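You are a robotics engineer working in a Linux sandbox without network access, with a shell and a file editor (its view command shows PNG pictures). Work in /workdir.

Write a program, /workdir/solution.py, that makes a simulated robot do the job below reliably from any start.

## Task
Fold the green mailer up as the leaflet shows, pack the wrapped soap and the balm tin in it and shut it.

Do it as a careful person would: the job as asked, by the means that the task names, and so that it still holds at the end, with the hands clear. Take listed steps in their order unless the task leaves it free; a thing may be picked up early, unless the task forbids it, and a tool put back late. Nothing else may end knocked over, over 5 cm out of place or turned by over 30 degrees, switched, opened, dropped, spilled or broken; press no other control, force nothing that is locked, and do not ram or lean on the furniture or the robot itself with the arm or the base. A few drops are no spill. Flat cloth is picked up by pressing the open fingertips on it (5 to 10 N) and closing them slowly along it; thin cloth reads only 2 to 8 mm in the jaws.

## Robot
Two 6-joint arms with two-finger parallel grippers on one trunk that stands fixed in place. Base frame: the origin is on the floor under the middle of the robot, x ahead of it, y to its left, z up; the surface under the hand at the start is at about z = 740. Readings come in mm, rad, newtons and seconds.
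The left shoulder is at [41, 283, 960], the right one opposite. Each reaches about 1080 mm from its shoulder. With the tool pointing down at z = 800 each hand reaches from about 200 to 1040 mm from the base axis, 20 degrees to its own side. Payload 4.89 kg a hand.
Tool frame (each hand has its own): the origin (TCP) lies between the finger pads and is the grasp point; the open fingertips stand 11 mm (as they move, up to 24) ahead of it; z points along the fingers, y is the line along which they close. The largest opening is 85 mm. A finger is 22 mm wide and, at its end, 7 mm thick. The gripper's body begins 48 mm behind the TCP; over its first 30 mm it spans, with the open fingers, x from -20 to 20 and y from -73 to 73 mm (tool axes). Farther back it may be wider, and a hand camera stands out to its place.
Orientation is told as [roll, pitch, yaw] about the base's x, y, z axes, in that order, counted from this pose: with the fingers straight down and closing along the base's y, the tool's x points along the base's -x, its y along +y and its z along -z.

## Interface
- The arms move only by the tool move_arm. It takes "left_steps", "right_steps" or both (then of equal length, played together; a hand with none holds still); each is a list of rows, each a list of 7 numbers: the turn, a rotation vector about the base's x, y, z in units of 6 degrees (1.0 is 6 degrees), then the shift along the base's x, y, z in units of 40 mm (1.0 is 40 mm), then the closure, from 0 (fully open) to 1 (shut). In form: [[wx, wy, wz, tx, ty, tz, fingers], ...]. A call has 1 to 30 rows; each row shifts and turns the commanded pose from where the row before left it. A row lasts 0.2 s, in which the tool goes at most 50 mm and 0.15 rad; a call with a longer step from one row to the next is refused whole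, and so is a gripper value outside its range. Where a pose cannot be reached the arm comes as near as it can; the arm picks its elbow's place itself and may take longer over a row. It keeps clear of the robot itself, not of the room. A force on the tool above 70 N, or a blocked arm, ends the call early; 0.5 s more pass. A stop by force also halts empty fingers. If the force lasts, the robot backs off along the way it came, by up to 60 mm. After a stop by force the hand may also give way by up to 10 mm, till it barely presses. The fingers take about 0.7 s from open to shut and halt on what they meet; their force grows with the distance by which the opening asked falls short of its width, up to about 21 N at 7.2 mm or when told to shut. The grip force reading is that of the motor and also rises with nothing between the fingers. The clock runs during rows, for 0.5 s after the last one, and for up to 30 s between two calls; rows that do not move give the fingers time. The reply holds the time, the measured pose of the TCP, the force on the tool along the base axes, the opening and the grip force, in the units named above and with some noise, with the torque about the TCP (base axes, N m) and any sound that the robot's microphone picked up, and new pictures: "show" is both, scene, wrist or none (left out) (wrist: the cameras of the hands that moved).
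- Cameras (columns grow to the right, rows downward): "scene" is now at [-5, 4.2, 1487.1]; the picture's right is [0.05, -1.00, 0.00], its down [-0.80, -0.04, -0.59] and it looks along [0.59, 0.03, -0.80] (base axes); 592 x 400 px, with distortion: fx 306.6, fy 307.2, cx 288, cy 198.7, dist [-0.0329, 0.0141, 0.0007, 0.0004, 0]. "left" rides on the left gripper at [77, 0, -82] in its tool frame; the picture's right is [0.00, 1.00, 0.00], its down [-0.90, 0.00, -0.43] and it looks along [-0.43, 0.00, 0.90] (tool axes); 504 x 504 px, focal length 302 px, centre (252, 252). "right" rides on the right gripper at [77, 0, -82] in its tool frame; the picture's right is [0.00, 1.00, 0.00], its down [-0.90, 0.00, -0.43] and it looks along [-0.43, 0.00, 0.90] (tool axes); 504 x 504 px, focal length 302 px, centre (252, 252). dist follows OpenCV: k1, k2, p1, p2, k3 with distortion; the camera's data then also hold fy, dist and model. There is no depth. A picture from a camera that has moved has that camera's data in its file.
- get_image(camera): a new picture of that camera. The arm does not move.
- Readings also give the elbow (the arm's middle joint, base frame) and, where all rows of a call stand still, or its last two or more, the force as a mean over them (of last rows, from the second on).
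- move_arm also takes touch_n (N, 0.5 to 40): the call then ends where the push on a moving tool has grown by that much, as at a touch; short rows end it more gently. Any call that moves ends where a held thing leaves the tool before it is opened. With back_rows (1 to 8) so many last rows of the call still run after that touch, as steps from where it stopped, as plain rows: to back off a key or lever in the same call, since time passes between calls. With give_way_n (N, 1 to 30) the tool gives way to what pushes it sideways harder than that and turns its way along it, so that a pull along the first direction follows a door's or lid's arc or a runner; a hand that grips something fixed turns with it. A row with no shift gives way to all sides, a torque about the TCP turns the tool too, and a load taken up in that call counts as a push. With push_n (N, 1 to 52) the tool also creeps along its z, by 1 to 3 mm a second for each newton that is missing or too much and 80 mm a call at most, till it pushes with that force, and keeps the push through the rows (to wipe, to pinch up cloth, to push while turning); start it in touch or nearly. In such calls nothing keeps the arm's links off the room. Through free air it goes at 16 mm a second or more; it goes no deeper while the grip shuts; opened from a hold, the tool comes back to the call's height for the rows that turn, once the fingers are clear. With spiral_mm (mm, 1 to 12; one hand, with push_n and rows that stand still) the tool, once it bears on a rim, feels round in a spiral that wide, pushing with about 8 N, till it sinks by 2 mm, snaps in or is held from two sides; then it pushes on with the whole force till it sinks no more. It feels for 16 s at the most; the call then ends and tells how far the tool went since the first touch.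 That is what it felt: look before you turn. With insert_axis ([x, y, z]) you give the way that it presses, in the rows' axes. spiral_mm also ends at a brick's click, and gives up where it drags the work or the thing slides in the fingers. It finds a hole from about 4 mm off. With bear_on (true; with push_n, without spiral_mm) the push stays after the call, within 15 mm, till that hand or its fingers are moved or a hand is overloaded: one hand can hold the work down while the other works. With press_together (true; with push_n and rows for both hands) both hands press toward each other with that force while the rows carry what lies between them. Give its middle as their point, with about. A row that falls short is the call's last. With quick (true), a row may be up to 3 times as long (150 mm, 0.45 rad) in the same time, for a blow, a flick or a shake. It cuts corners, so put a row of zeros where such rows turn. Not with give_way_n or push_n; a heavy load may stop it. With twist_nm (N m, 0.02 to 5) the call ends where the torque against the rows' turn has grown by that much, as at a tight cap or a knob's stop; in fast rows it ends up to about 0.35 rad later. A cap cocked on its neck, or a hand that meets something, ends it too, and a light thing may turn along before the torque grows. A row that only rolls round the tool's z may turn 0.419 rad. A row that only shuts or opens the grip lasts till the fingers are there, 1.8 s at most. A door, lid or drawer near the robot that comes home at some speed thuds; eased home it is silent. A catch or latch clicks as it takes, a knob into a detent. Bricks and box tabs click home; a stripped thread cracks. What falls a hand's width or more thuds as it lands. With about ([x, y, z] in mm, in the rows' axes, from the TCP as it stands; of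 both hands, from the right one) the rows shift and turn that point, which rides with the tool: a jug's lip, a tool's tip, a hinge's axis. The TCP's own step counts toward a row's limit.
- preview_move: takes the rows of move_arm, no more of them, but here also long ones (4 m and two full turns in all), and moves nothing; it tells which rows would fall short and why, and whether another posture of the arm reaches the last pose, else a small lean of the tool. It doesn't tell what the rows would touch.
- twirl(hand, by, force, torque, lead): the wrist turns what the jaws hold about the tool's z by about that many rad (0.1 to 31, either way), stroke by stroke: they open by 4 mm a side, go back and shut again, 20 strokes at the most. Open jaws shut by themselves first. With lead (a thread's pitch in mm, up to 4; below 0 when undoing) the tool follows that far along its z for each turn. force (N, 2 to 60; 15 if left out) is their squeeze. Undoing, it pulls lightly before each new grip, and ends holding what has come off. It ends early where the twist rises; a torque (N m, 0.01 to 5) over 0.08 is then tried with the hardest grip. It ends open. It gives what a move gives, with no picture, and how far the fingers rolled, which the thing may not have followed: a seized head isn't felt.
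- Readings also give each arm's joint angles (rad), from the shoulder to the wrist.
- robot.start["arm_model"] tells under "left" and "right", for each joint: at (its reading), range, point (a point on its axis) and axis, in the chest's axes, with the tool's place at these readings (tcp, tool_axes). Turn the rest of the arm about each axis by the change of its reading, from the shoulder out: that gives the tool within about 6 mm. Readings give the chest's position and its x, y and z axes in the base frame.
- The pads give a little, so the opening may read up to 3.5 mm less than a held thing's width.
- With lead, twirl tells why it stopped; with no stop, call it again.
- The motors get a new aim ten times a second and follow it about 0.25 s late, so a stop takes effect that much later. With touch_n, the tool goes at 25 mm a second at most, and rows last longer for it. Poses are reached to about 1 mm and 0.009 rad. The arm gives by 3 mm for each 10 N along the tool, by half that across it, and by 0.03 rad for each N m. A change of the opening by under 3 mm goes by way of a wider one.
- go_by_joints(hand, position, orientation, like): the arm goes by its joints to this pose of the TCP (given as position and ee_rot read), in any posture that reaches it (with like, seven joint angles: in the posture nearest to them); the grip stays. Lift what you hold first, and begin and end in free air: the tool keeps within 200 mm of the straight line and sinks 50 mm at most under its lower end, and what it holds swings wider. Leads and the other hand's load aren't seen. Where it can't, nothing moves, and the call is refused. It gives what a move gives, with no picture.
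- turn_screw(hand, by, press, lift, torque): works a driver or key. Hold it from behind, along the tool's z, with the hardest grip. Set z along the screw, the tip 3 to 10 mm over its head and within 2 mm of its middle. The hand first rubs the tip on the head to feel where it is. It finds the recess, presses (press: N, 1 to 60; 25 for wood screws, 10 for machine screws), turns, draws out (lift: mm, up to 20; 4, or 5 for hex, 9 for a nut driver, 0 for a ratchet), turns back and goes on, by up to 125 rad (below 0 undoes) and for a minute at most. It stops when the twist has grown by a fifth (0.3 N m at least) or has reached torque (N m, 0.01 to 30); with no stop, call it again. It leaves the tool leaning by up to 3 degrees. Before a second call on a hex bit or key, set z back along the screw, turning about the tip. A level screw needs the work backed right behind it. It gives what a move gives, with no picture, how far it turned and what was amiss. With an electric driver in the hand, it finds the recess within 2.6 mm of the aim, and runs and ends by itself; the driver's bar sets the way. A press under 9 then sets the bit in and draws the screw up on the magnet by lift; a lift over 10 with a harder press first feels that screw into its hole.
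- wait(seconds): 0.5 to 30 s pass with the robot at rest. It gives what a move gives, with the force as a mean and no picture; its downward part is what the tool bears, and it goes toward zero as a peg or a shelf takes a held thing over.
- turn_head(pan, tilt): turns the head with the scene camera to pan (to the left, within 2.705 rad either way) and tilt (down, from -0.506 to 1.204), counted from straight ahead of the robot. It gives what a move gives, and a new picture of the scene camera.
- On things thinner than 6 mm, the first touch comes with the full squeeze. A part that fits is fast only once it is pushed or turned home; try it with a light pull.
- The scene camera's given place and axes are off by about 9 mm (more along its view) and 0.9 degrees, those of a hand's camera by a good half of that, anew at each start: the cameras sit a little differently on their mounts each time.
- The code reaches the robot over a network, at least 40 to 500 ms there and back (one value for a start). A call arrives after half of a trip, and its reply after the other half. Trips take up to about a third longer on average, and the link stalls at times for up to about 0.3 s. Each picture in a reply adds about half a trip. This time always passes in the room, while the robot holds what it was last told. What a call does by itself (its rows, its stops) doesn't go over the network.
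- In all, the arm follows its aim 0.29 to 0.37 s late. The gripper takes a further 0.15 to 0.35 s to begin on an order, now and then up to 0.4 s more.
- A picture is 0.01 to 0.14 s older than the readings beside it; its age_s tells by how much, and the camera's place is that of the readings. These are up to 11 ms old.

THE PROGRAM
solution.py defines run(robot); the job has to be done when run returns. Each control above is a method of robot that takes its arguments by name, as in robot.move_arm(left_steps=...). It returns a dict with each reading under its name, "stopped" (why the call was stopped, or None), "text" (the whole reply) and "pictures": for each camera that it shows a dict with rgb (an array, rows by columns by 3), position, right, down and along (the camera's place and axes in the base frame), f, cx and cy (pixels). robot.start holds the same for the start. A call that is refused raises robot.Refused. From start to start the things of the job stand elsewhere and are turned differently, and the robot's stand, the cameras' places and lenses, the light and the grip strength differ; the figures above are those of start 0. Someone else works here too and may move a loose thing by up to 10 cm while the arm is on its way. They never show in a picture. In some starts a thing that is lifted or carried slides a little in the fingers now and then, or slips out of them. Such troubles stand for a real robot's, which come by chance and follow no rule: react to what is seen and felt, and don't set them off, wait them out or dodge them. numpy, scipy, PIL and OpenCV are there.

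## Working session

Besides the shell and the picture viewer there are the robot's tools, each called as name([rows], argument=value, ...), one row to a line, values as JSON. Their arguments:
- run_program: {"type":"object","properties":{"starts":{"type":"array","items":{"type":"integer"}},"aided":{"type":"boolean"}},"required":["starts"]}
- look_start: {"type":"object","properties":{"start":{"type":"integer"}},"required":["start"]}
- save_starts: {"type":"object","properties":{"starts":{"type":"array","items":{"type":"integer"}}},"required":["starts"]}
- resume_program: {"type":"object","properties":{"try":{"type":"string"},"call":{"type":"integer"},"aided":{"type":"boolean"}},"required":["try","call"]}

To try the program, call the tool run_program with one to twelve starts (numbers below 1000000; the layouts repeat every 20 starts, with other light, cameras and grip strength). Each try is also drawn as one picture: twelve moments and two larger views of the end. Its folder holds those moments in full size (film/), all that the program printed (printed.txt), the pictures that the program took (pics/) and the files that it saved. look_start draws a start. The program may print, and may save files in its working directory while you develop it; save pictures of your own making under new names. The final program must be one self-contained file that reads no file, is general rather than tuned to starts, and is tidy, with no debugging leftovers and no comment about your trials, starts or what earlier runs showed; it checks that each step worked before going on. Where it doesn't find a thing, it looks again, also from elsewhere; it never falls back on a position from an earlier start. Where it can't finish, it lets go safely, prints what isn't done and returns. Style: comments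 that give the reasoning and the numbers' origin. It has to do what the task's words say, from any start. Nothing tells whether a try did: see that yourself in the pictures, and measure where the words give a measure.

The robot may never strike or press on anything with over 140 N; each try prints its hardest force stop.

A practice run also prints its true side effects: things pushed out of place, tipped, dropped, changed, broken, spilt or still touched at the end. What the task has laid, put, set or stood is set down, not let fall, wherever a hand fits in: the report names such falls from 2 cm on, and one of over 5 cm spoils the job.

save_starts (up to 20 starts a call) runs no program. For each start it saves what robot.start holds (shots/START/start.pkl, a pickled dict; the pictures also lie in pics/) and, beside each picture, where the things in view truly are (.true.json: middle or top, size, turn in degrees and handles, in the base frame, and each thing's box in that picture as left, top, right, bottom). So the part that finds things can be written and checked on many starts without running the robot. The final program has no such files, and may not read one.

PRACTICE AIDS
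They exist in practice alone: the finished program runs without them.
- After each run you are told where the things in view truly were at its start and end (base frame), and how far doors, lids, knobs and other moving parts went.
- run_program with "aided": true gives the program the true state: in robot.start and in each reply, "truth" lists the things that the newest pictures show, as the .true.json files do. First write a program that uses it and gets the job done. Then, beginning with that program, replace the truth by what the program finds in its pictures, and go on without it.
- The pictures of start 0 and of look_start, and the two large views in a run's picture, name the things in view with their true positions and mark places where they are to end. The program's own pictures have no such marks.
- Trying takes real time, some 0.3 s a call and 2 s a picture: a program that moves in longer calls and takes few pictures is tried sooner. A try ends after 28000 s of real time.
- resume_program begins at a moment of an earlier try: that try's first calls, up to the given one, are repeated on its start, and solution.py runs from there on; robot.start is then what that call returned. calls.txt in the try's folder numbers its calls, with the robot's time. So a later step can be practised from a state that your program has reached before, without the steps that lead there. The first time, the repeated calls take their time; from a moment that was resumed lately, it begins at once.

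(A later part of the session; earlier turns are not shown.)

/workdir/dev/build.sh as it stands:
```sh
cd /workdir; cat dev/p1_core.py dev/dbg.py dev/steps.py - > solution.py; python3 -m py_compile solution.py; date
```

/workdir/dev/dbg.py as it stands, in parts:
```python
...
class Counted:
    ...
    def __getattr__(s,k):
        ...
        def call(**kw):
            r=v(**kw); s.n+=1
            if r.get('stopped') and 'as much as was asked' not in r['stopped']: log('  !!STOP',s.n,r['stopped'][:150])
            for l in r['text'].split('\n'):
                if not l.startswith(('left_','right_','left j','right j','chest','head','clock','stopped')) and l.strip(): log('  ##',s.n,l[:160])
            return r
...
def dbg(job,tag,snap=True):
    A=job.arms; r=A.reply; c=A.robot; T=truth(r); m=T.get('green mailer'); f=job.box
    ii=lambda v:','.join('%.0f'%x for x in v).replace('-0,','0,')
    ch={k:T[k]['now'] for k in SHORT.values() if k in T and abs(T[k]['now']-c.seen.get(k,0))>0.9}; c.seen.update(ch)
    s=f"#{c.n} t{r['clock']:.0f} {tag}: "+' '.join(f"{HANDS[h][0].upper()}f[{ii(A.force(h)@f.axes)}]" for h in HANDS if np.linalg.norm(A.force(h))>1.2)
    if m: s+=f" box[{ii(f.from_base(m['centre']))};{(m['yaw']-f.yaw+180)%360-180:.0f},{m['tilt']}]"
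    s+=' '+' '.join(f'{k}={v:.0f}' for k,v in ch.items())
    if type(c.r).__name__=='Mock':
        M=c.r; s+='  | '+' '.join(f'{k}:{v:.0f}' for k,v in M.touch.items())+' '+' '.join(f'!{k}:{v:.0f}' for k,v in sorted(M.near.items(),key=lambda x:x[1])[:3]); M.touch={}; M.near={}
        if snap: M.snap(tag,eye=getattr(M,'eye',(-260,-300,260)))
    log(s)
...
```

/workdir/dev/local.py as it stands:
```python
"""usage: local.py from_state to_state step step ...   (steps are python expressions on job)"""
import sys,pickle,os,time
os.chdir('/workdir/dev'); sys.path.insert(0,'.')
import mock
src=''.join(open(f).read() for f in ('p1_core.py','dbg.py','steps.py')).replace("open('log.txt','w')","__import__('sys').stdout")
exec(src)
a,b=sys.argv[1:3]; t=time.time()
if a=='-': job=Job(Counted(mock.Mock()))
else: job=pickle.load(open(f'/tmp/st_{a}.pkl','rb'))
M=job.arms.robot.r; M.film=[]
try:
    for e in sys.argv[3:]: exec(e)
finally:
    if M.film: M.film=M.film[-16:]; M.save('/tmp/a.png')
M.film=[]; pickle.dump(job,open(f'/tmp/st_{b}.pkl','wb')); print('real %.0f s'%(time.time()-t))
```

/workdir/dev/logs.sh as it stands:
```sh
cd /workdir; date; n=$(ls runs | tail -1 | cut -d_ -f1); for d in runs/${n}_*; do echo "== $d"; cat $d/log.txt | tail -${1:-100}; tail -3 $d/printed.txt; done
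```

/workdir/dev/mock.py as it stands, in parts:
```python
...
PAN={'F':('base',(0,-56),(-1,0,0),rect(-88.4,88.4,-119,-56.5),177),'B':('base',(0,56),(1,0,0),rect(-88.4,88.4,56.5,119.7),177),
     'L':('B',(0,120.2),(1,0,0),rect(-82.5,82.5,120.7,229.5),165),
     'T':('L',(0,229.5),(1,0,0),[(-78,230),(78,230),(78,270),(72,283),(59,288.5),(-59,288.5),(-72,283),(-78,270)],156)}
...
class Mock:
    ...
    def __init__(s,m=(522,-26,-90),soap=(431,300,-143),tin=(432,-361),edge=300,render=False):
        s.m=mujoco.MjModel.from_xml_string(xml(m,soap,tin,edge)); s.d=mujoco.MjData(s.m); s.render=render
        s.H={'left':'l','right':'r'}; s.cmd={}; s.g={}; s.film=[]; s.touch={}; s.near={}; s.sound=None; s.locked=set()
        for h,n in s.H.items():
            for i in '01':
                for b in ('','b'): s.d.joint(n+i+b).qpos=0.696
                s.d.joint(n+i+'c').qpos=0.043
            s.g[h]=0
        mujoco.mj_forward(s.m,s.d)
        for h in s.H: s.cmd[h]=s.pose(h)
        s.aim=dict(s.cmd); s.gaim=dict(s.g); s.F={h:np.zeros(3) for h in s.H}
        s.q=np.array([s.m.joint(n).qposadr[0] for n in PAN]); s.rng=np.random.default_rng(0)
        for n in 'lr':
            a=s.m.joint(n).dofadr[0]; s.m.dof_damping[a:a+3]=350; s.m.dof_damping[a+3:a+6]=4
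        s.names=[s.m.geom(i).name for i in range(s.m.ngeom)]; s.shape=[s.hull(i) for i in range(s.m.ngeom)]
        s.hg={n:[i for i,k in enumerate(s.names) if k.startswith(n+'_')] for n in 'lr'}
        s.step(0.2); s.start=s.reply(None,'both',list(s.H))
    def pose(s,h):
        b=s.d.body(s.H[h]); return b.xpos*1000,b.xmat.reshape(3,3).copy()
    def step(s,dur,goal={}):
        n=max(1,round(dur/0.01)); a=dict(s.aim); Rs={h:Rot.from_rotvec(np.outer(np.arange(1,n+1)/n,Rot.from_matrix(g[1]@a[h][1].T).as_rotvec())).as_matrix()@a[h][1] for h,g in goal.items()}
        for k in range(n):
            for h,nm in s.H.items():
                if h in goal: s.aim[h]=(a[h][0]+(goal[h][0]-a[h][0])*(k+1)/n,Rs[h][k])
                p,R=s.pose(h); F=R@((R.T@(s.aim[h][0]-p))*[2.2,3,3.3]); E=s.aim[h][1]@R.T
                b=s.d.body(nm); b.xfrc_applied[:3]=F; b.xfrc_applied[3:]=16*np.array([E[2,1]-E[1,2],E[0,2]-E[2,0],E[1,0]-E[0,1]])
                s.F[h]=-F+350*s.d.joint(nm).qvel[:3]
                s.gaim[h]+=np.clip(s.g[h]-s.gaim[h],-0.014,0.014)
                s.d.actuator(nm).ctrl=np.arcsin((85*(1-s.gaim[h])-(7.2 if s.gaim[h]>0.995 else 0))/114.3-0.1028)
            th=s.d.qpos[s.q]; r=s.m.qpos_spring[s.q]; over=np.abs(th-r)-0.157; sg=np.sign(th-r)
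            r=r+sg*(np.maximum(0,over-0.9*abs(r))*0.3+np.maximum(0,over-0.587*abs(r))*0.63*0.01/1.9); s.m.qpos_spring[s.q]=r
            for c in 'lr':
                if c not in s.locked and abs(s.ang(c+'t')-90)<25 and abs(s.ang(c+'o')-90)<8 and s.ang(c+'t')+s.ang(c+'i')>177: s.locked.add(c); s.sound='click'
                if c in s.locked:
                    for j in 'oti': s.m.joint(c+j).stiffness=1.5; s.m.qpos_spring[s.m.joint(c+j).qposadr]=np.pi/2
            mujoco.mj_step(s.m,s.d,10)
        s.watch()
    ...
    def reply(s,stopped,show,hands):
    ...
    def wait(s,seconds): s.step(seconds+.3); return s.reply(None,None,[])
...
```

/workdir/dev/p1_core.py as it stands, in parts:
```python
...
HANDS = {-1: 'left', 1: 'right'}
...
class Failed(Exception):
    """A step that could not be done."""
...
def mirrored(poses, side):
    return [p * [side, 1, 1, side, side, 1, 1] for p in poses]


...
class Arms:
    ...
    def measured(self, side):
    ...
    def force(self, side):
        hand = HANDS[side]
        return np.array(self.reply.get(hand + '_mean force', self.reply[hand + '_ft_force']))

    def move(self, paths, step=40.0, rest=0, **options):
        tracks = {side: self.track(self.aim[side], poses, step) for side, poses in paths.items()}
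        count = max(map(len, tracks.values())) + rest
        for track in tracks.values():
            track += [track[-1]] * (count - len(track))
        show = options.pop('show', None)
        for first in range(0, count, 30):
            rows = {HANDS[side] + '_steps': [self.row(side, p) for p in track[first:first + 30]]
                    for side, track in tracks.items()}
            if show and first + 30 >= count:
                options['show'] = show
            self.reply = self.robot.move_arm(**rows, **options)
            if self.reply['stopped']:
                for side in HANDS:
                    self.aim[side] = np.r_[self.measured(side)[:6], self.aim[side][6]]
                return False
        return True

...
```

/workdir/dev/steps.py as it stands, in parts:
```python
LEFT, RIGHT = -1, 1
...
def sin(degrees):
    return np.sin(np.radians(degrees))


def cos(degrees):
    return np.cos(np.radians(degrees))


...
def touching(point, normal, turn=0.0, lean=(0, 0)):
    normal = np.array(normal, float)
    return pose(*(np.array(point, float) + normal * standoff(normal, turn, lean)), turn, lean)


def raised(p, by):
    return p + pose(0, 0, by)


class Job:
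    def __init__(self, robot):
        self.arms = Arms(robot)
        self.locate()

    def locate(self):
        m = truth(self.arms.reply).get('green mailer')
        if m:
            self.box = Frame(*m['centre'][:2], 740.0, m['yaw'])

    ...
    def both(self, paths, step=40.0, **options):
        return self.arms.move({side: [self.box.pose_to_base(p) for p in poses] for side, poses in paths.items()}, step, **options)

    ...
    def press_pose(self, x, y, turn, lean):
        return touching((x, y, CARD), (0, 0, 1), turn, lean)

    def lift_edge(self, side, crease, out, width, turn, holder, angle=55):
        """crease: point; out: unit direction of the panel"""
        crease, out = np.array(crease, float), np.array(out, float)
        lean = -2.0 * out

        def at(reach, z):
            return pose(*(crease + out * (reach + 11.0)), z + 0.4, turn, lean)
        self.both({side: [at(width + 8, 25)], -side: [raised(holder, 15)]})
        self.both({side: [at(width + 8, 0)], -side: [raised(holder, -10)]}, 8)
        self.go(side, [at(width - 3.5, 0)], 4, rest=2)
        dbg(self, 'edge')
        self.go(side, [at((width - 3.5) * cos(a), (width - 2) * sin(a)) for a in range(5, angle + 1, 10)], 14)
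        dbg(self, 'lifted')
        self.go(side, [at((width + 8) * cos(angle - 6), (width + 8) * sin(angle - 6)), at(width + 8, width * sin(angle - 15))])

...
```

```bash
cd /workdir && sh dev/logs.sh
```

```text
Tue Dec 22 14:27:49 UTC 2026
== runs/012_start26
#3 t7 edge: Lf[-1,0,19] Rf[-1,-8,4] box[0,0,1;0,0] 
#4 t10 lifted: Lf[-1,4,18] Rf[1,-5,4] box[0,1,1;0,0] F=55
#7 t20 front over: Lf[-1,2,19] Rf[-1,-4,2] box[0,1,1;0,0] F=144 lfe=-12 rfe=-12
#8 t23 front free: Lf[0,2,20] box[0,1,1;0,0] F=83 lfe=-0 rfe=-0
#12 t34 edge: Lf[-2,-4,17] Rf[2,10,-0] box[-1,0,1;0,0] 
#13 t36 lifted: Lf[-2,-5,16] Rf[1,1,1] box[-1,-1,1;0,0] T=19
  ## 15 right hand out of reach, approached as far as the arm can: row 12 (row 12: joint 3 at its end (1 is at the shoulder); short by 4.0 mm and 0.087 rad)
#16 t43 astride: Lf[-3,-6,25] Rf[0,0,1] box[0,1,1;0,0] lt=2
#17 t46 behind: Lf[-3,-4,26] Rf[5,14,21] box[1,-2,1;-1,0] T=62
#18 t48 pinched: Lf[-5,-6,26] Rf[20,17,26] box[0,-2,1;-1,0] T=57
  !!STOP 19 stopped in row 3 (right hand): the held thing left the tool; the commanded pose is now the measured one
#19 t50 half: Rf[0,0,2] box[1,-1,1;0,0] T=31
#21 t59 back over: Lf[-1,0,4] box[0,-1,1;-1,0] 
#24 t69 back free: Lf[0,-1,5] box[0,-1,1;-1,0] 
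  ## 25 taken
['pictures', 'stopped', 'taken', 'text', 'truth']
#30 t84 ear over: Lf[-1,-3,14] box[1,1,1;0,0] 
#31 t86 ear free: Lf[-2,-3,14] box[1,1,1;0,0] 
#34 t95 ear over: Lf[-1,-2,14] box[1,1,1;0,0] F=80 rfe=149
#35 t97 ear free: Lf[-1,-2,13] box[1,1,1;0,0] rfe=86
#36 t99 ears: Lf[1,-1,13] box[1,1,1;0,0] 
#40 t107 edge: Lf[-2,-3,21] Rf[14,-1,8] box[0,1,1;0,0] 
#41 t110 lifted: Lf[-5,-3,21] box[-1,1,1;0,0] rt=9 ri=59
#43 t115 free: Lf[-5,-2,21] Rf[0,-1,-1] box[-1,1,1;0,0] rt=0 ri=29
#44 t117 under: Lf[-5,-2,20] Rf[13,-4,11] box[-1,1,1;0,0] ri=45
#45 t121 half: Lf[-5,-2,21] Rf[2,1,3] box[-1,1,1;0,0] ro=50 rt=9 ri=54
#46 t122 upright: Lf[-3,-1,20] Rf[0,0,4] box[-1,1,1;0,0] rfe=88 ro=82 rt=13 ri=65
#47 t124 ploughed: Lf[-2,-2,20] box[-1,1,1;0,0] F=72 rfe=132 ro=106 rt=10 ri=58
#48 t126 astride: Lf[-4,-2,21] Rf[-1,1,2] box[-1,1,1;0,0] F=70 rfe=85 ro=76 ri=93
#49 t128 down0: Lf[-4,-1,22] Rf[-4,0,9] box[-1,1,1;0,0] F=77 rfe=126 ro=94 rt=8
#50 t131 down1: Lf[-2,0,20] Rf[-16,-3,28] box[0,1,1;0,0] F=80 rfe=134 ro=97 rt=5 ri=97
#51 t133 down2: Lf[0,1,18] Rf[-25,-9,52] box[2,2,1;1,0] rfe=133 lt=1 ro=98 rt=-2 ri=105
  !!STOP 52 stopped in row 4 (right hand): the force on the tool passed its limit at 71 N (the readings are from after the stop); the commanded pose is now the me
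  ## 52 stops so far: 1, the hardest at 71 N
stopped
== runs/012_start46
#3 t7 edge: Lf[-2,-2,17] Rf[1,-5,1] box[0,1,1;0,0] 
#4 t9 lifted: Lf[-1,2,16] Rf[2,-7,5] box[0,2,1;0,0] F=53
#7 t19 front over: Lf[-2,2,16] Rf[1,-5,2] box[1,4,1;0,0] F=145 lfe=-14 rfe=-14
#8 t20 front free: Lf[-3,4,15] box[1,4,1;0,0] F=84 lfe=-0 rfe=-0
#12 t31 edge: Lf[-2,-9,20] Rf[3,16,0] box[-1,1,1;-1,0] L=1
#13 t33 lifted: Lf[-1,-8,18] Rf[3,4,5] box[-1,1,1;-1,0] L=0 T=68
  ## 15 right hand out of reach, approached as far as the arm can: row 12 (row 12: joint 3 at its end (1 is at the shoulder); short by 3.0 mm and 0.122 rad)
#16 t39 astride: Lf[-1,-6,28] box[0,1,1;0,0] T=31 lt=2
#17 t41 behind: Lf[0,-6,27] box[0,1,1;-1,0] L=2 T=69
#18 t44 pinched: Lf[2,1,25] Rf[-4,-10,0] box[1,5,1;0,0] 
#19 t46 half: Lf[1,1,28] Rf[0,1,-2] box[0,0,8;-2,0] B=80 L=7 T=28 lo=-6 lt=7
  ## 20 right hand out of reach, approached as far as the arm can: row 13 (row 13: the arm would meet the robot's body; short by 7.0 mm and 0.017 rad)
#21 t54 back over: Lf[6,-2,28] Rf[-13,12,16] box[1,-4,4;-3,2] F=82 B=140 L=22 T=-7 lbe=-2 lo=-7
#24 t64 back free: Lf[2,-1,26] box[1,-17,1;-8,0] B=78 L=8 lbe=-1 rbe=-1 lo=-0 lt=12
  ## 25 taken
['pictures', 'stopped', 'taken', 'text', 'truth']
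#30 t77 ear over: Lf[-3,0,12] box[-1,2,1;2,0] B=73 rbe=127 rw=22
#31 t79 ear free: Lf[-5,0,13] Rf[1,-1,-1] box[-1,2,1;2,0] rbe=72
#34 t88 ear over: Lf[-5,1,12] box[-11,17,1;18,0] F=115 rt=1
#35 t90 ear free: Lf[-3,0,13] box[-11,18,1;19,0] F=84 B=72 rfe=2
#36 t92 ears: Lf[-1,1,12] Rf[-1,0,1] box[-11,18,1;19,0] 
#40 t99 edge: Lf[-1,-1,16] box[-10,17,1;19,0] 
#41 t101 lifted: Lf[0,0,15] box[-10,17,1;19,0] 
#43 t106 free: Lf[0,0,16] box[-10,17,1;19,0] 
#44 t108 under: Lf[0,0,15] box[-10,17,1;19,0] 
#45 t111 half: Lf[0,0,15] box[-10,17,1;19,0] 
#46 t112 upright: Lf[0,-1,16] box[-10,17,1;19,0] 
#47 t114 ploughed: Lf[0,0,15] box[-10,17,1;19,0] 
#48 t115 astride: Lf[0,-1,16] box[-10,17,1;19,0] 
#49 t117 down0: Lf[-1,-1,15] Rf[0,1,-0] box[-10,17,1;19,0] 
#50 t118 down1: Lf[0,0,15] box[-10,17,1;19,0] 
#51 t120 down2: Lf[0,0,16] box[-10,17,1;19,0] 
#52 t122 down3: Lf[0,0,15] Rf[-1,0,1] box[-10,17,1;19,0] 
#53 t124 pinched: Lf[0,-1,15] box[-10,17,1;19,0] 
#54 t126 opened: Lf[0,0,16] box[-10,17,1;19,0] 
== runs/012_start6
#3 t7 edge: Lf[-2,-1,18] Rf[1,-7,1] box[0,1,1;0,0] 
#4 t9 lifted: Lf[0,1,18] Rf[0,-7,6] box[0,2,1;0,0] F=53
#7 t20 front over: Lf[0,0,19] Rf[0,0,1] box[0,2,1;0,0] F=135
#8 t22 front free: Lf[0,0,20] Rf[0,-1,-0] box[0,2,1;0,0] F=78
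#12 t33 edge: Lf[-1,-4,18] Rf[2,10,0] box[-1,0,1;0,0] 
#13 t35 lifted: Lf[0,-6,18] Rf[2,4,3] box[-1,-1,1;0,0] T=65
  ## 15 right hand out of reach, approached as far as the arm can: row 12 (row 12: joint 3 at its end (1 is at the shoulder); short by 4.0 mm and 0.105 rad)
#16 t42 astride: Lf[2,-4,28] box[0,1,1;0,0] T=30 lt=2
#17 t44 behind: Lf[1,-4,27] Rf[1,1,1] box[0,1,1;0,0] L=3 T=67
#18 t46 pinched: Lf[3,2,25] Rf[-5,-10,-0] box[1,4,1;0,0] T=69
#19 t49 half: Lf[3,3,27] Rf[-1,0,-4] box[0,2,8;-1,0] B=80 L=7 T=28 lo=-7 lt=8
#21 t56 back over: Lf[2,0,27] Rf[-3,-1,2] box[1,-2,3;-2,1] B=142 L=12 T=-6 lbe=-5 lo=-5 lt=6
#24 t65 back free: Lf[1,-1,27] box[1,-3,1;-2,0] B=79 lbe=-1 rbe=-1 lo=-0 lt=2
  ## 25 taken
['pictures', 'stopped', 'taken', 'text', 'truth']
#30 t79 ear over: Lf[-1,-2,12] box[-1,0,1;0,0] B=76 rbe=134 lt=1
#31 t81 ear free: Lf[-2,-3,13] box[-1,0,1;0,0] rbe=76
#34 t90 ear over: Lf[-1,-3,12] box[-1,0,1;0,0] F=76 rfe=126
#35 t92 ear free: Lf[-2,-2,14] box[-1,0,1;0,0] rfe=72
#36 t94 ears: Lf[0,-1,12] box[-1,0,1;0,0] 
#40 t102 edge: Lf[-1,-2,16] box[-1,0,1;0,0] L=1
#41 t104 lifted: Lf[-1,-3,17] box[-1,0,1;0,0] 
#43 t110 free: Lf[-1,-2,16] box[-1,0,1;0,0] 
#44 t111 under: Lf[0,-2,16] Rf[0,2,2] box[-1,0,1;0,0] 
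#45 t114 half: Lf[-1,-3,15] Rf[0,1,-1] box[-1,0,1;0,0] 
#46 t115 upright: Lf[0,-2,17] box[-1,0,1;0,0] 
#47 t117 ploughed: Lf[-1,-1,16] box[-1,0,1;0,0] 
#48 t119 astride: Lf[-1,-2,16] box[-1,0,1;0,0] 
#49 t120 down0: Lf[-1,-2,16] box[-1,0,1;0,0] 
#50 t122 down1: Lf[0,-2,16] box[-1,0,1;0,0] 
#51 t124 down2: Lf[0,-2,15] box[-1,0,1;0,0] 
#52 t127 down3: Lf[-1,-1,16] Rf[0,1,-1] box[-1,0,1;0,0] 
#53 t129 pinched: Lf[-1,-1,16] box[-1,0,1;0,0] rbe=72
#54 t130 opened: Lf[-1,-1,16] box[-1,0,1;0,0] 
```

View /workdir/runs/012_start6/film.png

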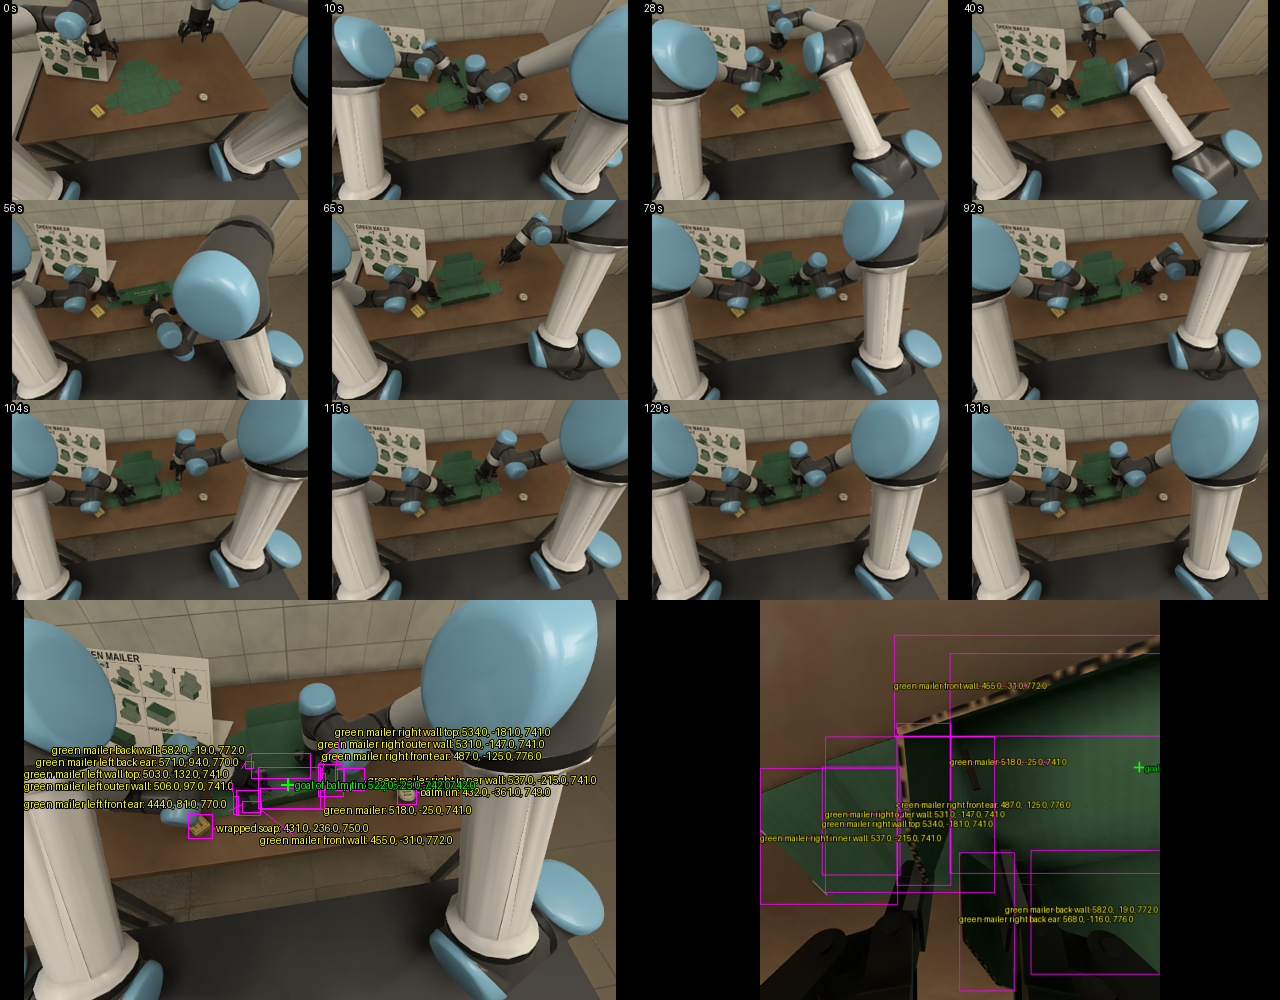

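View /workdir/runs/012_start26/film.png

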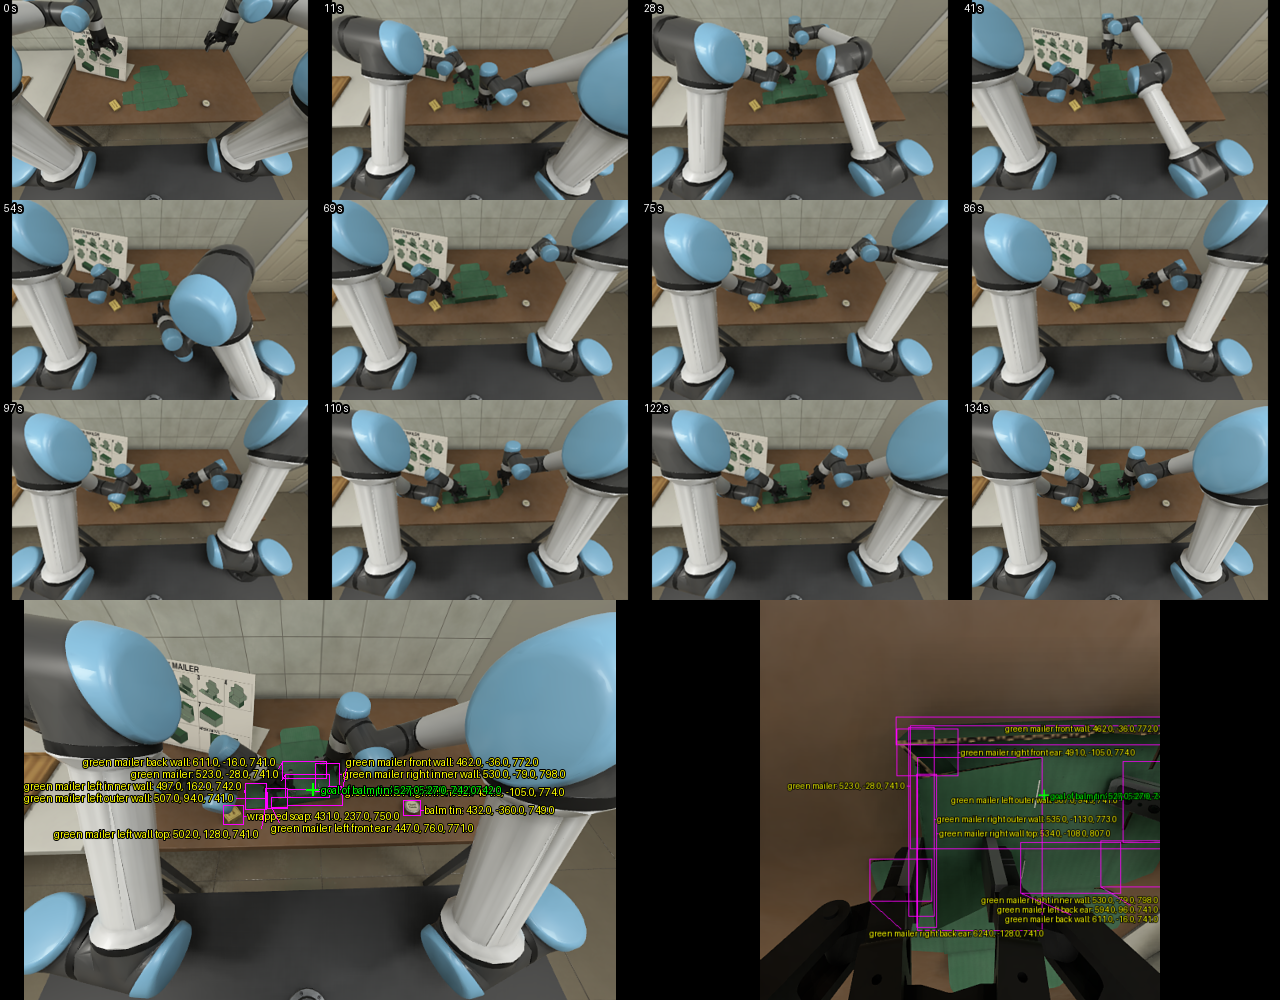

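```bash
cd /workdir && ls runs/012_start6 runs/012_start6/pics | head -40; sed -n '15,16p;20p' runs/012_start46/calls.txt | cut -c1-400; cat runs/012_start6/pics/*right.json | tail -c 700; grep -h -i "rt\b\|rt=\|wall top" runs/00[5-9]*/printed.txt | head -12 | cut -c1-220
```

```text
runs/012_start6:
calls.txt
film
film.png
log.txt
pics
printed.txt
solution.py

runs/012_start6/pics:
000_left.json
000_left.png
000_right.json
000_right.png
000_scene.json
000_scene.png
034_scene.json
034_scene.png
049_right.json
049_right.png
066_right.json
066_right.png
069_right.json
069_right.png
073_right.json
073_right.png
073_scene.json
073_scene.png
15 37.6 s move_arm
16 39.4 s move_arm
20 49.8 s move_arm
75, -0.1625, 0.456], "along": [0.4295, -0.1739, -0.8862], "f": 301.9, "cx": 252.0, "cy": 252.0, "age_s": 0.044}{"position": [444.2, -88.1, 892.4], "right": [0.2251, 0.9735, -0.0409], "down": [0.8142, -0.1649, 0.5567], "along": [0.5352, -0.1586, -0.8297], "f": 301.9, "cx": 252.0, "cy": 252.0, "age_s": 0.034}{"position": [444.0, -92.8, 870.4], "right": [0.2255, 0.9734, -0.04], "down": [0.8135, -0.1655, 0.5575], "along": [0.5362, -0.1583, -0.8291], "f": 301.9, "cx": 252.0, "cy": 252.0, "age_s": 0.046}{"position": [444.7, -99.3, 861.0], "right": [0.2331, 0.9717, -0.0384], "down": [0.8105, -0.1722, 0.5598], "along": [0.5373, -0.1616, -0.8278], "f": 301.9, "cx": 252.0, "cy": 252.0, "age_s": 0.026}
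```

```bash
cd /workdir && python3 - <<'EOF'
import re
s=open('dev/mock.py').read()
s=s.replace("s.m.qpos_spring[s.q]=r\n","s.m.qpos_spring[s.q]=r\n            s.top=np.maximum(s.top,abs(th)); s.m.jnt_stiffness[s.jid]=s.My*(1+0.05*s.top)/(0.157+0.47*(s.top-0.157))\n")
s=s.replace("s.rng=np.random.default_rng(0)\n","s.rng=np.random.default_rng(0)\n        s.jid=np.array([s.m.joint(n).id for n in PAN]); s.top=np.full(len(PAN),0.157); s.My=np.array([PAN[n][4] for n in PAN])*0.07/177\n")
open('dev/mock.py','w').write(s)
s=open('dev/p1_core.py').read()
s=s.replace("""            if self.reply['stopped']:
                for side in HANDS:
                    self.aim[side] = np.r_[self.measured(side)[:6], self.aim[side][6]]
                return False
""","""            halted = [side for side, hand in HANDS.items()
                      if self.reply['stopped'] or hand + ' hand out of reach' in self.reply['text']]
            for side in halted:
                self.aim[side] = np.r_[self.measured(side)[:6], self.aim[side][6]]
            if halted:
                return False
""")
open('dev/p1_core.py','w').write(s)
s=open('dev/dbg.py').read()
s=s.replace("    if type(c.r).__name__=='Mock':","""    for h in HANDS:
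        e=(A.measured(h)-A.aim[h])
        if (np.linalg.norm(A.force(h))<2 and np.abs(e[:6]).max()>2.5) or abs(e[6])>2.5: s+=f' AIM{HANDS[h][0]}[{ii(e)}]'
    if type(c.r).__name__=='Mock':""")
s=s.replace("'clock','stopped'))","'clock','stopped','taken'))")
open('dev/dbg.py','w').write(s)
s=open('dev/steps.py').read()
s=s[:s.index('    def lift_edge')]
s=s.replace('''class Job:''','''def ray(length, degrees):
    return length * np.array([cos(degrees), sin(degrees)])


class Job:''')
s+='''    def hold(self, side, holder, depth=9.0):
        self.go(side, [raised(holder, 12)])
        self.go(side, [raised(holder, -depth)], 8)

    def lift_edge(self, side, crease, out, width, turn, angle=55):
        crease, out = np.array(crease, float), np.array(out, float)

        def at(reach, z):
            return pose(*(crease + out * (reach + 11.0)), z + 0.4, turn, -2.0 * out)
        self.go(side, [at(width + 7, 20)])
        self.go(side, [at(width + 7, 0), at(width + 4, -1.5), at(width - 3.5, -1.5)], 6, rest=1)
        dbg(self, 'edge')
        self.go(side, [at((width - 3.5) * cos(a), (width - 2) * sin(a) - 1.0) for a in range(5, angle + 1, 10)], 14)
        dbg(self, 'lifted')
        self.go(side, [at(*ray(width + 8, angle - 6)), at(width + 8, width * sin(angle - 15))])

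    def raise_long_walls(self, over=146):
        holder = self.press_pose(0, 25, -90, (-25, 0))
        self.both({LEFT: [raised(holder, 30)], RIGHT: [pose(30, -137, 40)]})
        self.hold(LEFT, holder)
        self.lift_edge(RIGHT, (30, -56), (0, -1), 63, 0)
        self.go(RIGHT, [pose(170, -130, 60), pose(170, 290, 60), pose(20, 306, 40)])
        self.locate()
        self.lift_edge(RIGHT, (20, 229.5), (0, 1), 59, 0, 65)
        holder = self.press_pose(-140, 0, -90, (-30, 0))
        self.go(LEFT, [raised(self.at(LEFT), 25), raised(holder, 15)])
        self.hold(LEFT, holder)
        self.locate()
        self.fold_back(over)
        self.fold_front(over)

    def fold_back(self, over):
        x = -25.0

        def on_edge(wall, flap):
            y, z = (56, 0.75) + ray(173.5, wall) + ray(59, wall + flap)
            return pose(x, y + 11, z - 21)

        def on_face(wall, along, flap=0.0, beyond=0.0):
            y, z = (56, 0.75) + ray(along, wall) + ray(beyond, wall + flap)
            normal = np.r_[0, ray(1, wall + flap - 90)]
            return touching((x, y, z) + 0.75 * normal, normal)
        self.go(RIGHT, [pose(x, 300, 30), pose(x, 299, 10)])
        self.go(RIGHT, [on_edge(0, 36), on_edge(0, 48), on_edge(5, 55), on_edge(15, 52)], 10)
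        dbg(self, 'plough0')
        self.go(RIGHT, [on_edge(30, 48), on_edge(45, 45)] + [on_face(a, 173.5, 40, 36) for a in (60, 75)], 25)
        dbg(self, 'plough1')
        self.go(RIGHT, [on_face(a, 173.5, 40, 36) for a in (90, 105, 120)], 25)
        dbg(self, 'plough2')
        self.go(RIGHT, [on_face(124, 173.5), on_face(132, 100), on_face(136, 55)], 20)
        dbg(self, 'slid')
        self.go(RIGHT, [on_face(over + 2, 52)], 4)
        self.arms.wait(3)
        dbg(self, 'back over')
        self.go(RIGHT, [pose(x, 40, 62, 0, (0, 10)), pose(x, 120, 100, 0, (0, 15)), pose(x, 200, 120)], 30)
        dbg(self, 'back free')
        self.go(RIGHT, [pose(230, 200, 100), pose(230, -130, 80), pose(30, -140, 40, 0, (0, -30))])

    def fold_front(self, over):
        x = -32.0

        def on_wall(a):
            normal = np.array([0, -sin(a), -cos(a)])
            return touching((x, -56 - 50 * cos(a), 0.75 + 50 * sin(a)) + 0.75 * normal, normal, 0, (0, -30))
        lean = (0, -30)
        self.go(RIGHT, [pose(x, -136, 9, 0, lean)])
        self.go(RIGHT, [pose(x, -118, 9, 0, lean), pose(x, -92, 32, 0, lean), pose(x, -66, 42, 0, lean), on_wall(115), on_wall(135), on_wall(over + 2)], 12)
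        self.arms.wait(3)
        dbg(self, 'front over')
        self.go(RIGHT, [on_wall(115), pose(x, -75, 50, 0, lean), pose(40, -120, 90, 0, (0, -20))], 30)
        dbg(self, 'front free')

    def inside_hold(self, side):
        holder = mirrored([self.press_pose(40, -3, 90, (18, -7))], side)[0]
        self.go(side, [holder + pose(25 * side, -12, 90)])
        self.hold(side, holder)

    def let_go(self, side):
        self.go(side, [self.at(side) + pose(25 * side, -12, 100)])

    def fold_ears(self, side, over=125):
        for end in (1, -1):
            def on_ear(a, lean, z=12, r=38):
                normal = (sin(a), end * cos(a), 0)
                return touching((88.4 + r * cos(a) + 0.75 * sin(a), end * (56 - r * sin(a) + 0.75 * cos(a)), z), normal, 0, lean)
            late = (30, -20 if end > 0 else -5)
            self.go(side, mirrored([pose(170, end * 90, 40, 0, (45, 0)), pose(128, end * 88, 20, 0, (45, 0))], side))
            self.go(side, mirrored([on_ear(0, (45, 0), 18), on_ear(30, (45, 0), 15), on_ear(60, (45, -10)), on_ear(90, (40, -20)), on_ear(110, late), on_ear(over, late)], side), 15)
            self.arms.wait(2)
            dbg(self, 'ear over')
            self.go(side, mirrored([on_ear(110, late), pose(105, 0, 12, 0, (35, -15)), pose(170, 0, 30, 0, (45, -5))], side), 30)
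            dbg(self, 'ear free')

    def all_ears(self):
        self.both({LEFT: [raised(self.at(LEFT), 30), pose(-200, 0, 60, 0, (-45, 0))]})
        self.inside_hold(RIGHT)
        self.locate()
        self.fold_ears(LEFT)
        self.go(LEFT, [pose(-170, -20, 110, -30, (-25, -7))])
        self.let_go(RIGHT)
        self.go(RIGHT, [pose(200, -20, 90, 0, (45, 0))])
        self.inside_hold(LEFT)
        self.locate()
        self.fold_ears(RIGHT)

    def raise_side(self, side):
        self.go(side, mirrored([pose(240, 0, 50, 90)], side))
        self.lift_edge(side, (159.7 * side, 0), (side, 0), 62.0, 90 * side, 65)

        def on_inner(outer, fold, lean, r=36):
            x, z = (90.7, 0.75) + ray(69, outer) + ray(r, outer + fold)
            nx, nz = ray(1, outer + fold - 90)
            return touching((x + 0.75 * nx, 0, z + 0.75 * nz), (nx, 0, nz), 0, (lean, -outer / 12))
        self.go(side, mirrored([pose(245, 0, 35, 0, (35, 0)), pose(232, 0, 7, 0, (45, 0))], side))
        dbg(self, 'free')
        self.go(side, mirrored([pose(205, 0, 12, 0, (45, 0)), on_inner(0, 52, 45), on_inner(15, 55, 45), on_inner(30, 55, 45), on_inner(45, 55, 40)], side), 12)
        dbg(self, 'half')
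        self.go(side, mirrored([on_inner(60, 58, 35), on_inner(72, 62, 30), on_inner(82, 68, 25)], side), 12, rest=5)
        dbg(self, 'upright')
        self.go(side, mirrored([on_inner(60, 45, 35), pose(185, 0, 75, 0, (40, -5))], side), 30)
        dbg(self, 'sprung')

    def roll_over(self, side):
        def astride(inner, outer):
            span = np.subtract(inner, outer)
            x, z = np.add(inner, outer) / 2
            return pose(x, -2, z, 0, (np.degrees(np.arctan2(span[1], -span[0])), -7), np.hypot(*span))

        def go(poses, step=15, **options):
            if not self.go(side, mirrored(poses, side), step, **options):
                raise Failed('stopped')
        go([astride((160, 94), (200, 58))], rest=2)
        go([astride((135, 94), (175, 58)), astride((95, 99), (135, 60)), astride((70, 97), (108, 56))], 12)
        dbg(self, 'r0')
        go([astride((55, 88), (92.5, 54))], 8)
        dbg(self, 'r1')
        go([astride((52, 70), (92.5, 54))], 6)
        dbg(self, 'r2')
        go([astride((58, 50), (92.5, 46))], 5, rest=1, show='wrist')
        dbg(self, 'r3')
        go([astride((70, 37), (92.5, 37))], 4, rest=1)
        dbg(self, 'r4')
        go([astride((80, 32), (92, 32))], 3, rest=1)
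        dbg(self, 'r5')
        go([pose(88.2, -2, 30, 0, (0, -7), 0)], 2, rest=4)
        dbg(self, 'pinched')
        go([pose(88.2, -2, 30, 0, (0, -7), 30)], 2, rest=2, show='both')
        dbg(self, 'opened')
'''
open('dev/steps.py','w').write(s)
EOF
python3 dev/local.py - a "job.raise_long_walls()" && cp /tmp/a.png /tmp/a1.png && python3 dev/local.py a b "job.all_ears()" && python3 dev/local.py b c "job.raise_side(RIGHT)" "job.roll_over(RIGHT)"
```

```text
#5 t10 edge: Lf[-1,0,26] Rf[0,-7,4] box[0,0,1;0,0]   | l_pad-base:8 r_pad-table:1 r_pad-F:3 
#6 t12 lifted: Lf[-1,1,26] Rf[0,-5,5] box[0,0,1;0,0] F=55  | l_pad-base:8 r_pad-F:3 
#10 t21 edge: Lf[-1,0,26] Rf[0,7,3] box[0,0,1;0,0] F=24  | l_pad-base:8 r_pad-table:1 r_pad-T:3 
#11 t23 lifted: Lf[-1,-1,26] Rf[0,5,7] box[0,-1,1;-0,0] T=64  | l_pad-base:8 r_pad-T:4 
#17 t33 plough0: Lf[-2,0,28] box[0,-1,1;-0,0] B=6 L=8 T=55  | l_pad-base:8 l_pad-lo:7 r_pad-T:3 
#18 t36 plough1: Lf[-1,0,26] box[0,-1,1;-0,0] B=11 L=9 T=30  | r_pad-T:0 l_pad-lo:10 
#19 t39 plough2: Lf[-1,0,26] box[0,-1,1;-0,0]   | l_pad-lo:7 
#20 t41 slid: Lf[-4,0,27] box[0,-1,1;-0,0]   | l_pad-lo:7 
#22 t46 back over: Lf[-1,0,26] box[0,-1,1;-0,0]   | l_pad-lo:7 
#23 t48 back free: Lf[-1,0,26] box[0,-1,1;-0,0]   | l_pad-lo:7 
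#27 t62 front over: Lf[-1,0,26] Rf[1,0,2] box[-1,1,1;0,0] F=147 lfe=-2 rfe=-2  | l_pad-lo:8 r_pad-F:1 base-lfe:7 base-rfe:7 lfe-lo:1 rfe-ro:2 
#28 t64 front free: Lf[-2,0,26] box[-1,1,1;0,0] F=85 lfe=-0 rfe=-0  | r_pad-F:0 l_pad-lo:8 
real 26 s
#35 t82 ear over: Rf[0,0,25] box[0,0,1;0,0]   | r_link-F:0 r_pad-base:21 
#36 t83 ear free: Rf[0,0,25] box[0,0,1;0,0]   | r_pad-base:21 
#39 t91 ear over: Rf[0,0,25] box[0,0,1;0,0] F=87 lfe=119  | r_pad-base:21 r_link2-F:1 l_pad-lfe:1 l_fol-lfe:1 
#40 t93 ear free: Rf[0,0,25] box[0,0,1;0,0] F=85 lfe=67  | r_pad-base:21 l_fol-lfe:1 
#49 t113 ear over: Lf[0,0,25] box[0,0,1;0,0]   | r_pad-base:21 l_pad-base:22 
#50 t115 ear free: Lf[0,0,25] box[0,0,1;0,0]   | l_pad-base:22 
#53 t122 ear over: Lf[0,0,25] box[0,0,1;0,0] F=88 rfe=119  | l_pad-base:22 l_link2-F:1 r_pad-rfe:1 r_fol-rfe:1 
#54 t124 ear free: Lf[0,0,25] box[0,0,1;0,0] F=86 rfe=68  | l_pad-base:22 r_fol-rfe:1 
real 15 s
#57 t131 edge: Lf[0,0,25] Rf[7,0,3] box[0,0,1;0,0]   | l_pad-base:22 r_pad-table:2 r_pad-ri:3 
#58 t134 lifted: Lf[-1,0,25] Rf[5,0,8] box[0,0,1;0,0] rt=2 ri=63  | l_pad-base:22 r_pad-ri:4 
#60 t139 free: Lf[0,0,25] box[0,0,1;0,0] rt=0 ri=29  | l_pad-base:22 
#61 t143 half: Lf[0,0,25] box[0,0,1;0,0] F=79 rfe=76 ro=45 rt=6 ri=45  | l_pad-base:22 r_fol-ri:0 rfe-ro:0 r_pad-ri:1 
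#62 t146 upright: Lf[0,0,25] box[0,0,1;0,0] F=81 rfe=87 ro=82 rt=9 ri=57  | l_pad-base:22 rfe-ro:0 r_pad-ri:1 
#63 t148 sprung: Lf[0,0,25] box[0,0,1;0,0] F=83 rfe=78 ro=40 rt=1 ri=30  | l_pad-base:22 rfe-ro:0 r_pad-ri:1 r_fol-ri:0 
#65 t152 r0: Lf[0,0,25] box[0,0,1;0,0] F=82 rfe=89 ro=87 rt=5 ri=42  | l_pad-base:22 rfe-ro:0 r_fol-ri:0 r_pad-ri:1 
#66 t153 r1: Lf[0,0,25] box[0,0,1;0,0] rfe=91 ro=91 rt=9 ri=55  | l_pad-base:22 rfe-ro:0 r_pad-ri:1 rfe-rt:1 
#67 t155 r2: Lf[0,0,25] box[0,0,1;0,0] rfe=89 ro=90 rt=25 ri=67  | l_pad-base:22 rfe-ro:0 r_pad-ri:1 
#68 t156 r3: Lf[0,0,25] Rf[0,0,1] box[0,0,1;0,0] F=83 rt=50 ri=74  | l_pad-base:22 rfe-ro:0 r_pad-ri:1 rfe-rt:1 
#69 t158 r4: Lf[0,0,25] Rf[0,0,1] box[0,0,1;0,0] ro=89 rt=65 ri=88  | l_pad-base:22 rfe-ro:0 r_pad-ri:1 rfe-rt:0 r_pad-ro:1 
#70 t160 r5: Lf[0,0,25] Rf[0,0,1] box[0,0,1;0,0] F=85 rt=69 ri=101  | l_pad-base:22 rfe-ro:0 r_pad-ro:1 r_pad-ri:1 
  ## 71 sound: click
#71 t162 pinched: Lf[0,0,25] Rf[0,0,5] box[0,0,1;0,0] F=89 ro=89 rt=91 ri=90 AIMr[0,0,1,0,0,0,6]  | l_pad-base:20 l_link2-F:1 r_pad-ro:21 rfe-ro:0 r_pad-ri:21 
#72 t163 opened: Lf[0,0,25] box[0,0,1;0,0]   | l_pad-base:21 l_link2-F:1 rfe-ro:0 
real 10 s
```

```bash
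cd /workdir && python3 - <<'EOF'
s=open('dev/steps.py').read()
s=s.replace("""        self.locate()
        self.fold_back(over)
        self.fold_front(over)
""","""        self.locate()
""")
open('dev/steps.py','w').write(s)
EOF
python3 dev/local.py - 0 "job.raise_long_walls()" >/dev/null; python3 dev/local.py 0 x "
x=-25
def on_edge(wall, flap):
    y, z = (56, 0.75) + ray(173.5, wall) + ray(59, wall + flap)
    return pose(x, y + 11, z - 21)
M.eye=(60,-480,60)
job.go(RIGHT, [pose(x, 300, 30), pose(x, 299, 10)])
for w,f in ((0,36),(0,48),(5,55),(15,52),(22,50),(30,48),(38,46),(45,45)):
    job.go(RIGHT,[on_edge(w,f)],25); dbg(job,str(w))
"
```

```text
#17 t31 0: Lf[-2,-1,26] Rf[1,5,3] box[0,0,1;-0,0] T=32  | l_pad-base:8 l_pad-lo:7 r_pad-T:3 
#18 t32 0: Lf[-2,-1,26] Rf[1,6,5] box[0,-1,1;-0,0] T=44  | r_pad-T:3 l_pad-lo:7 
#19 t33 5: Lf[-2,-1,25] Rf[1,1,0] box[0,-1,1;-0,0] B=1 L=4 T=55  | r_pad-T:1 l_pad-lo:7 
#20 t34 15: Lf[-2,-1,28] box[0,-1,1;-0,0] B=7 L=8  | r_pad-T:0 l_pad-lo:8 
#21 t35 22: Lf[-2,-1,27] box[0,-1,1;-0,0] B=9 L=11  | r_pad-T:0 l_pad-lo:8 
#22 t36 30: Lf[4,-1,16] box[0,-1,1;-0,0] L=22 T=53  | r_pad-T:1 l_pad-lo:9 
#23 t38 38: Lf[-1,-1,26] box[0,-2,1;-0,0] B=-0 L=7 T=30  | r_pad-T:0 l_pad-lo:8 
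#24 t39 45: Lf[-4,-1,26] box[0,-2,1;-0,0]   | l_pad-lo:7 
real 5 s
```

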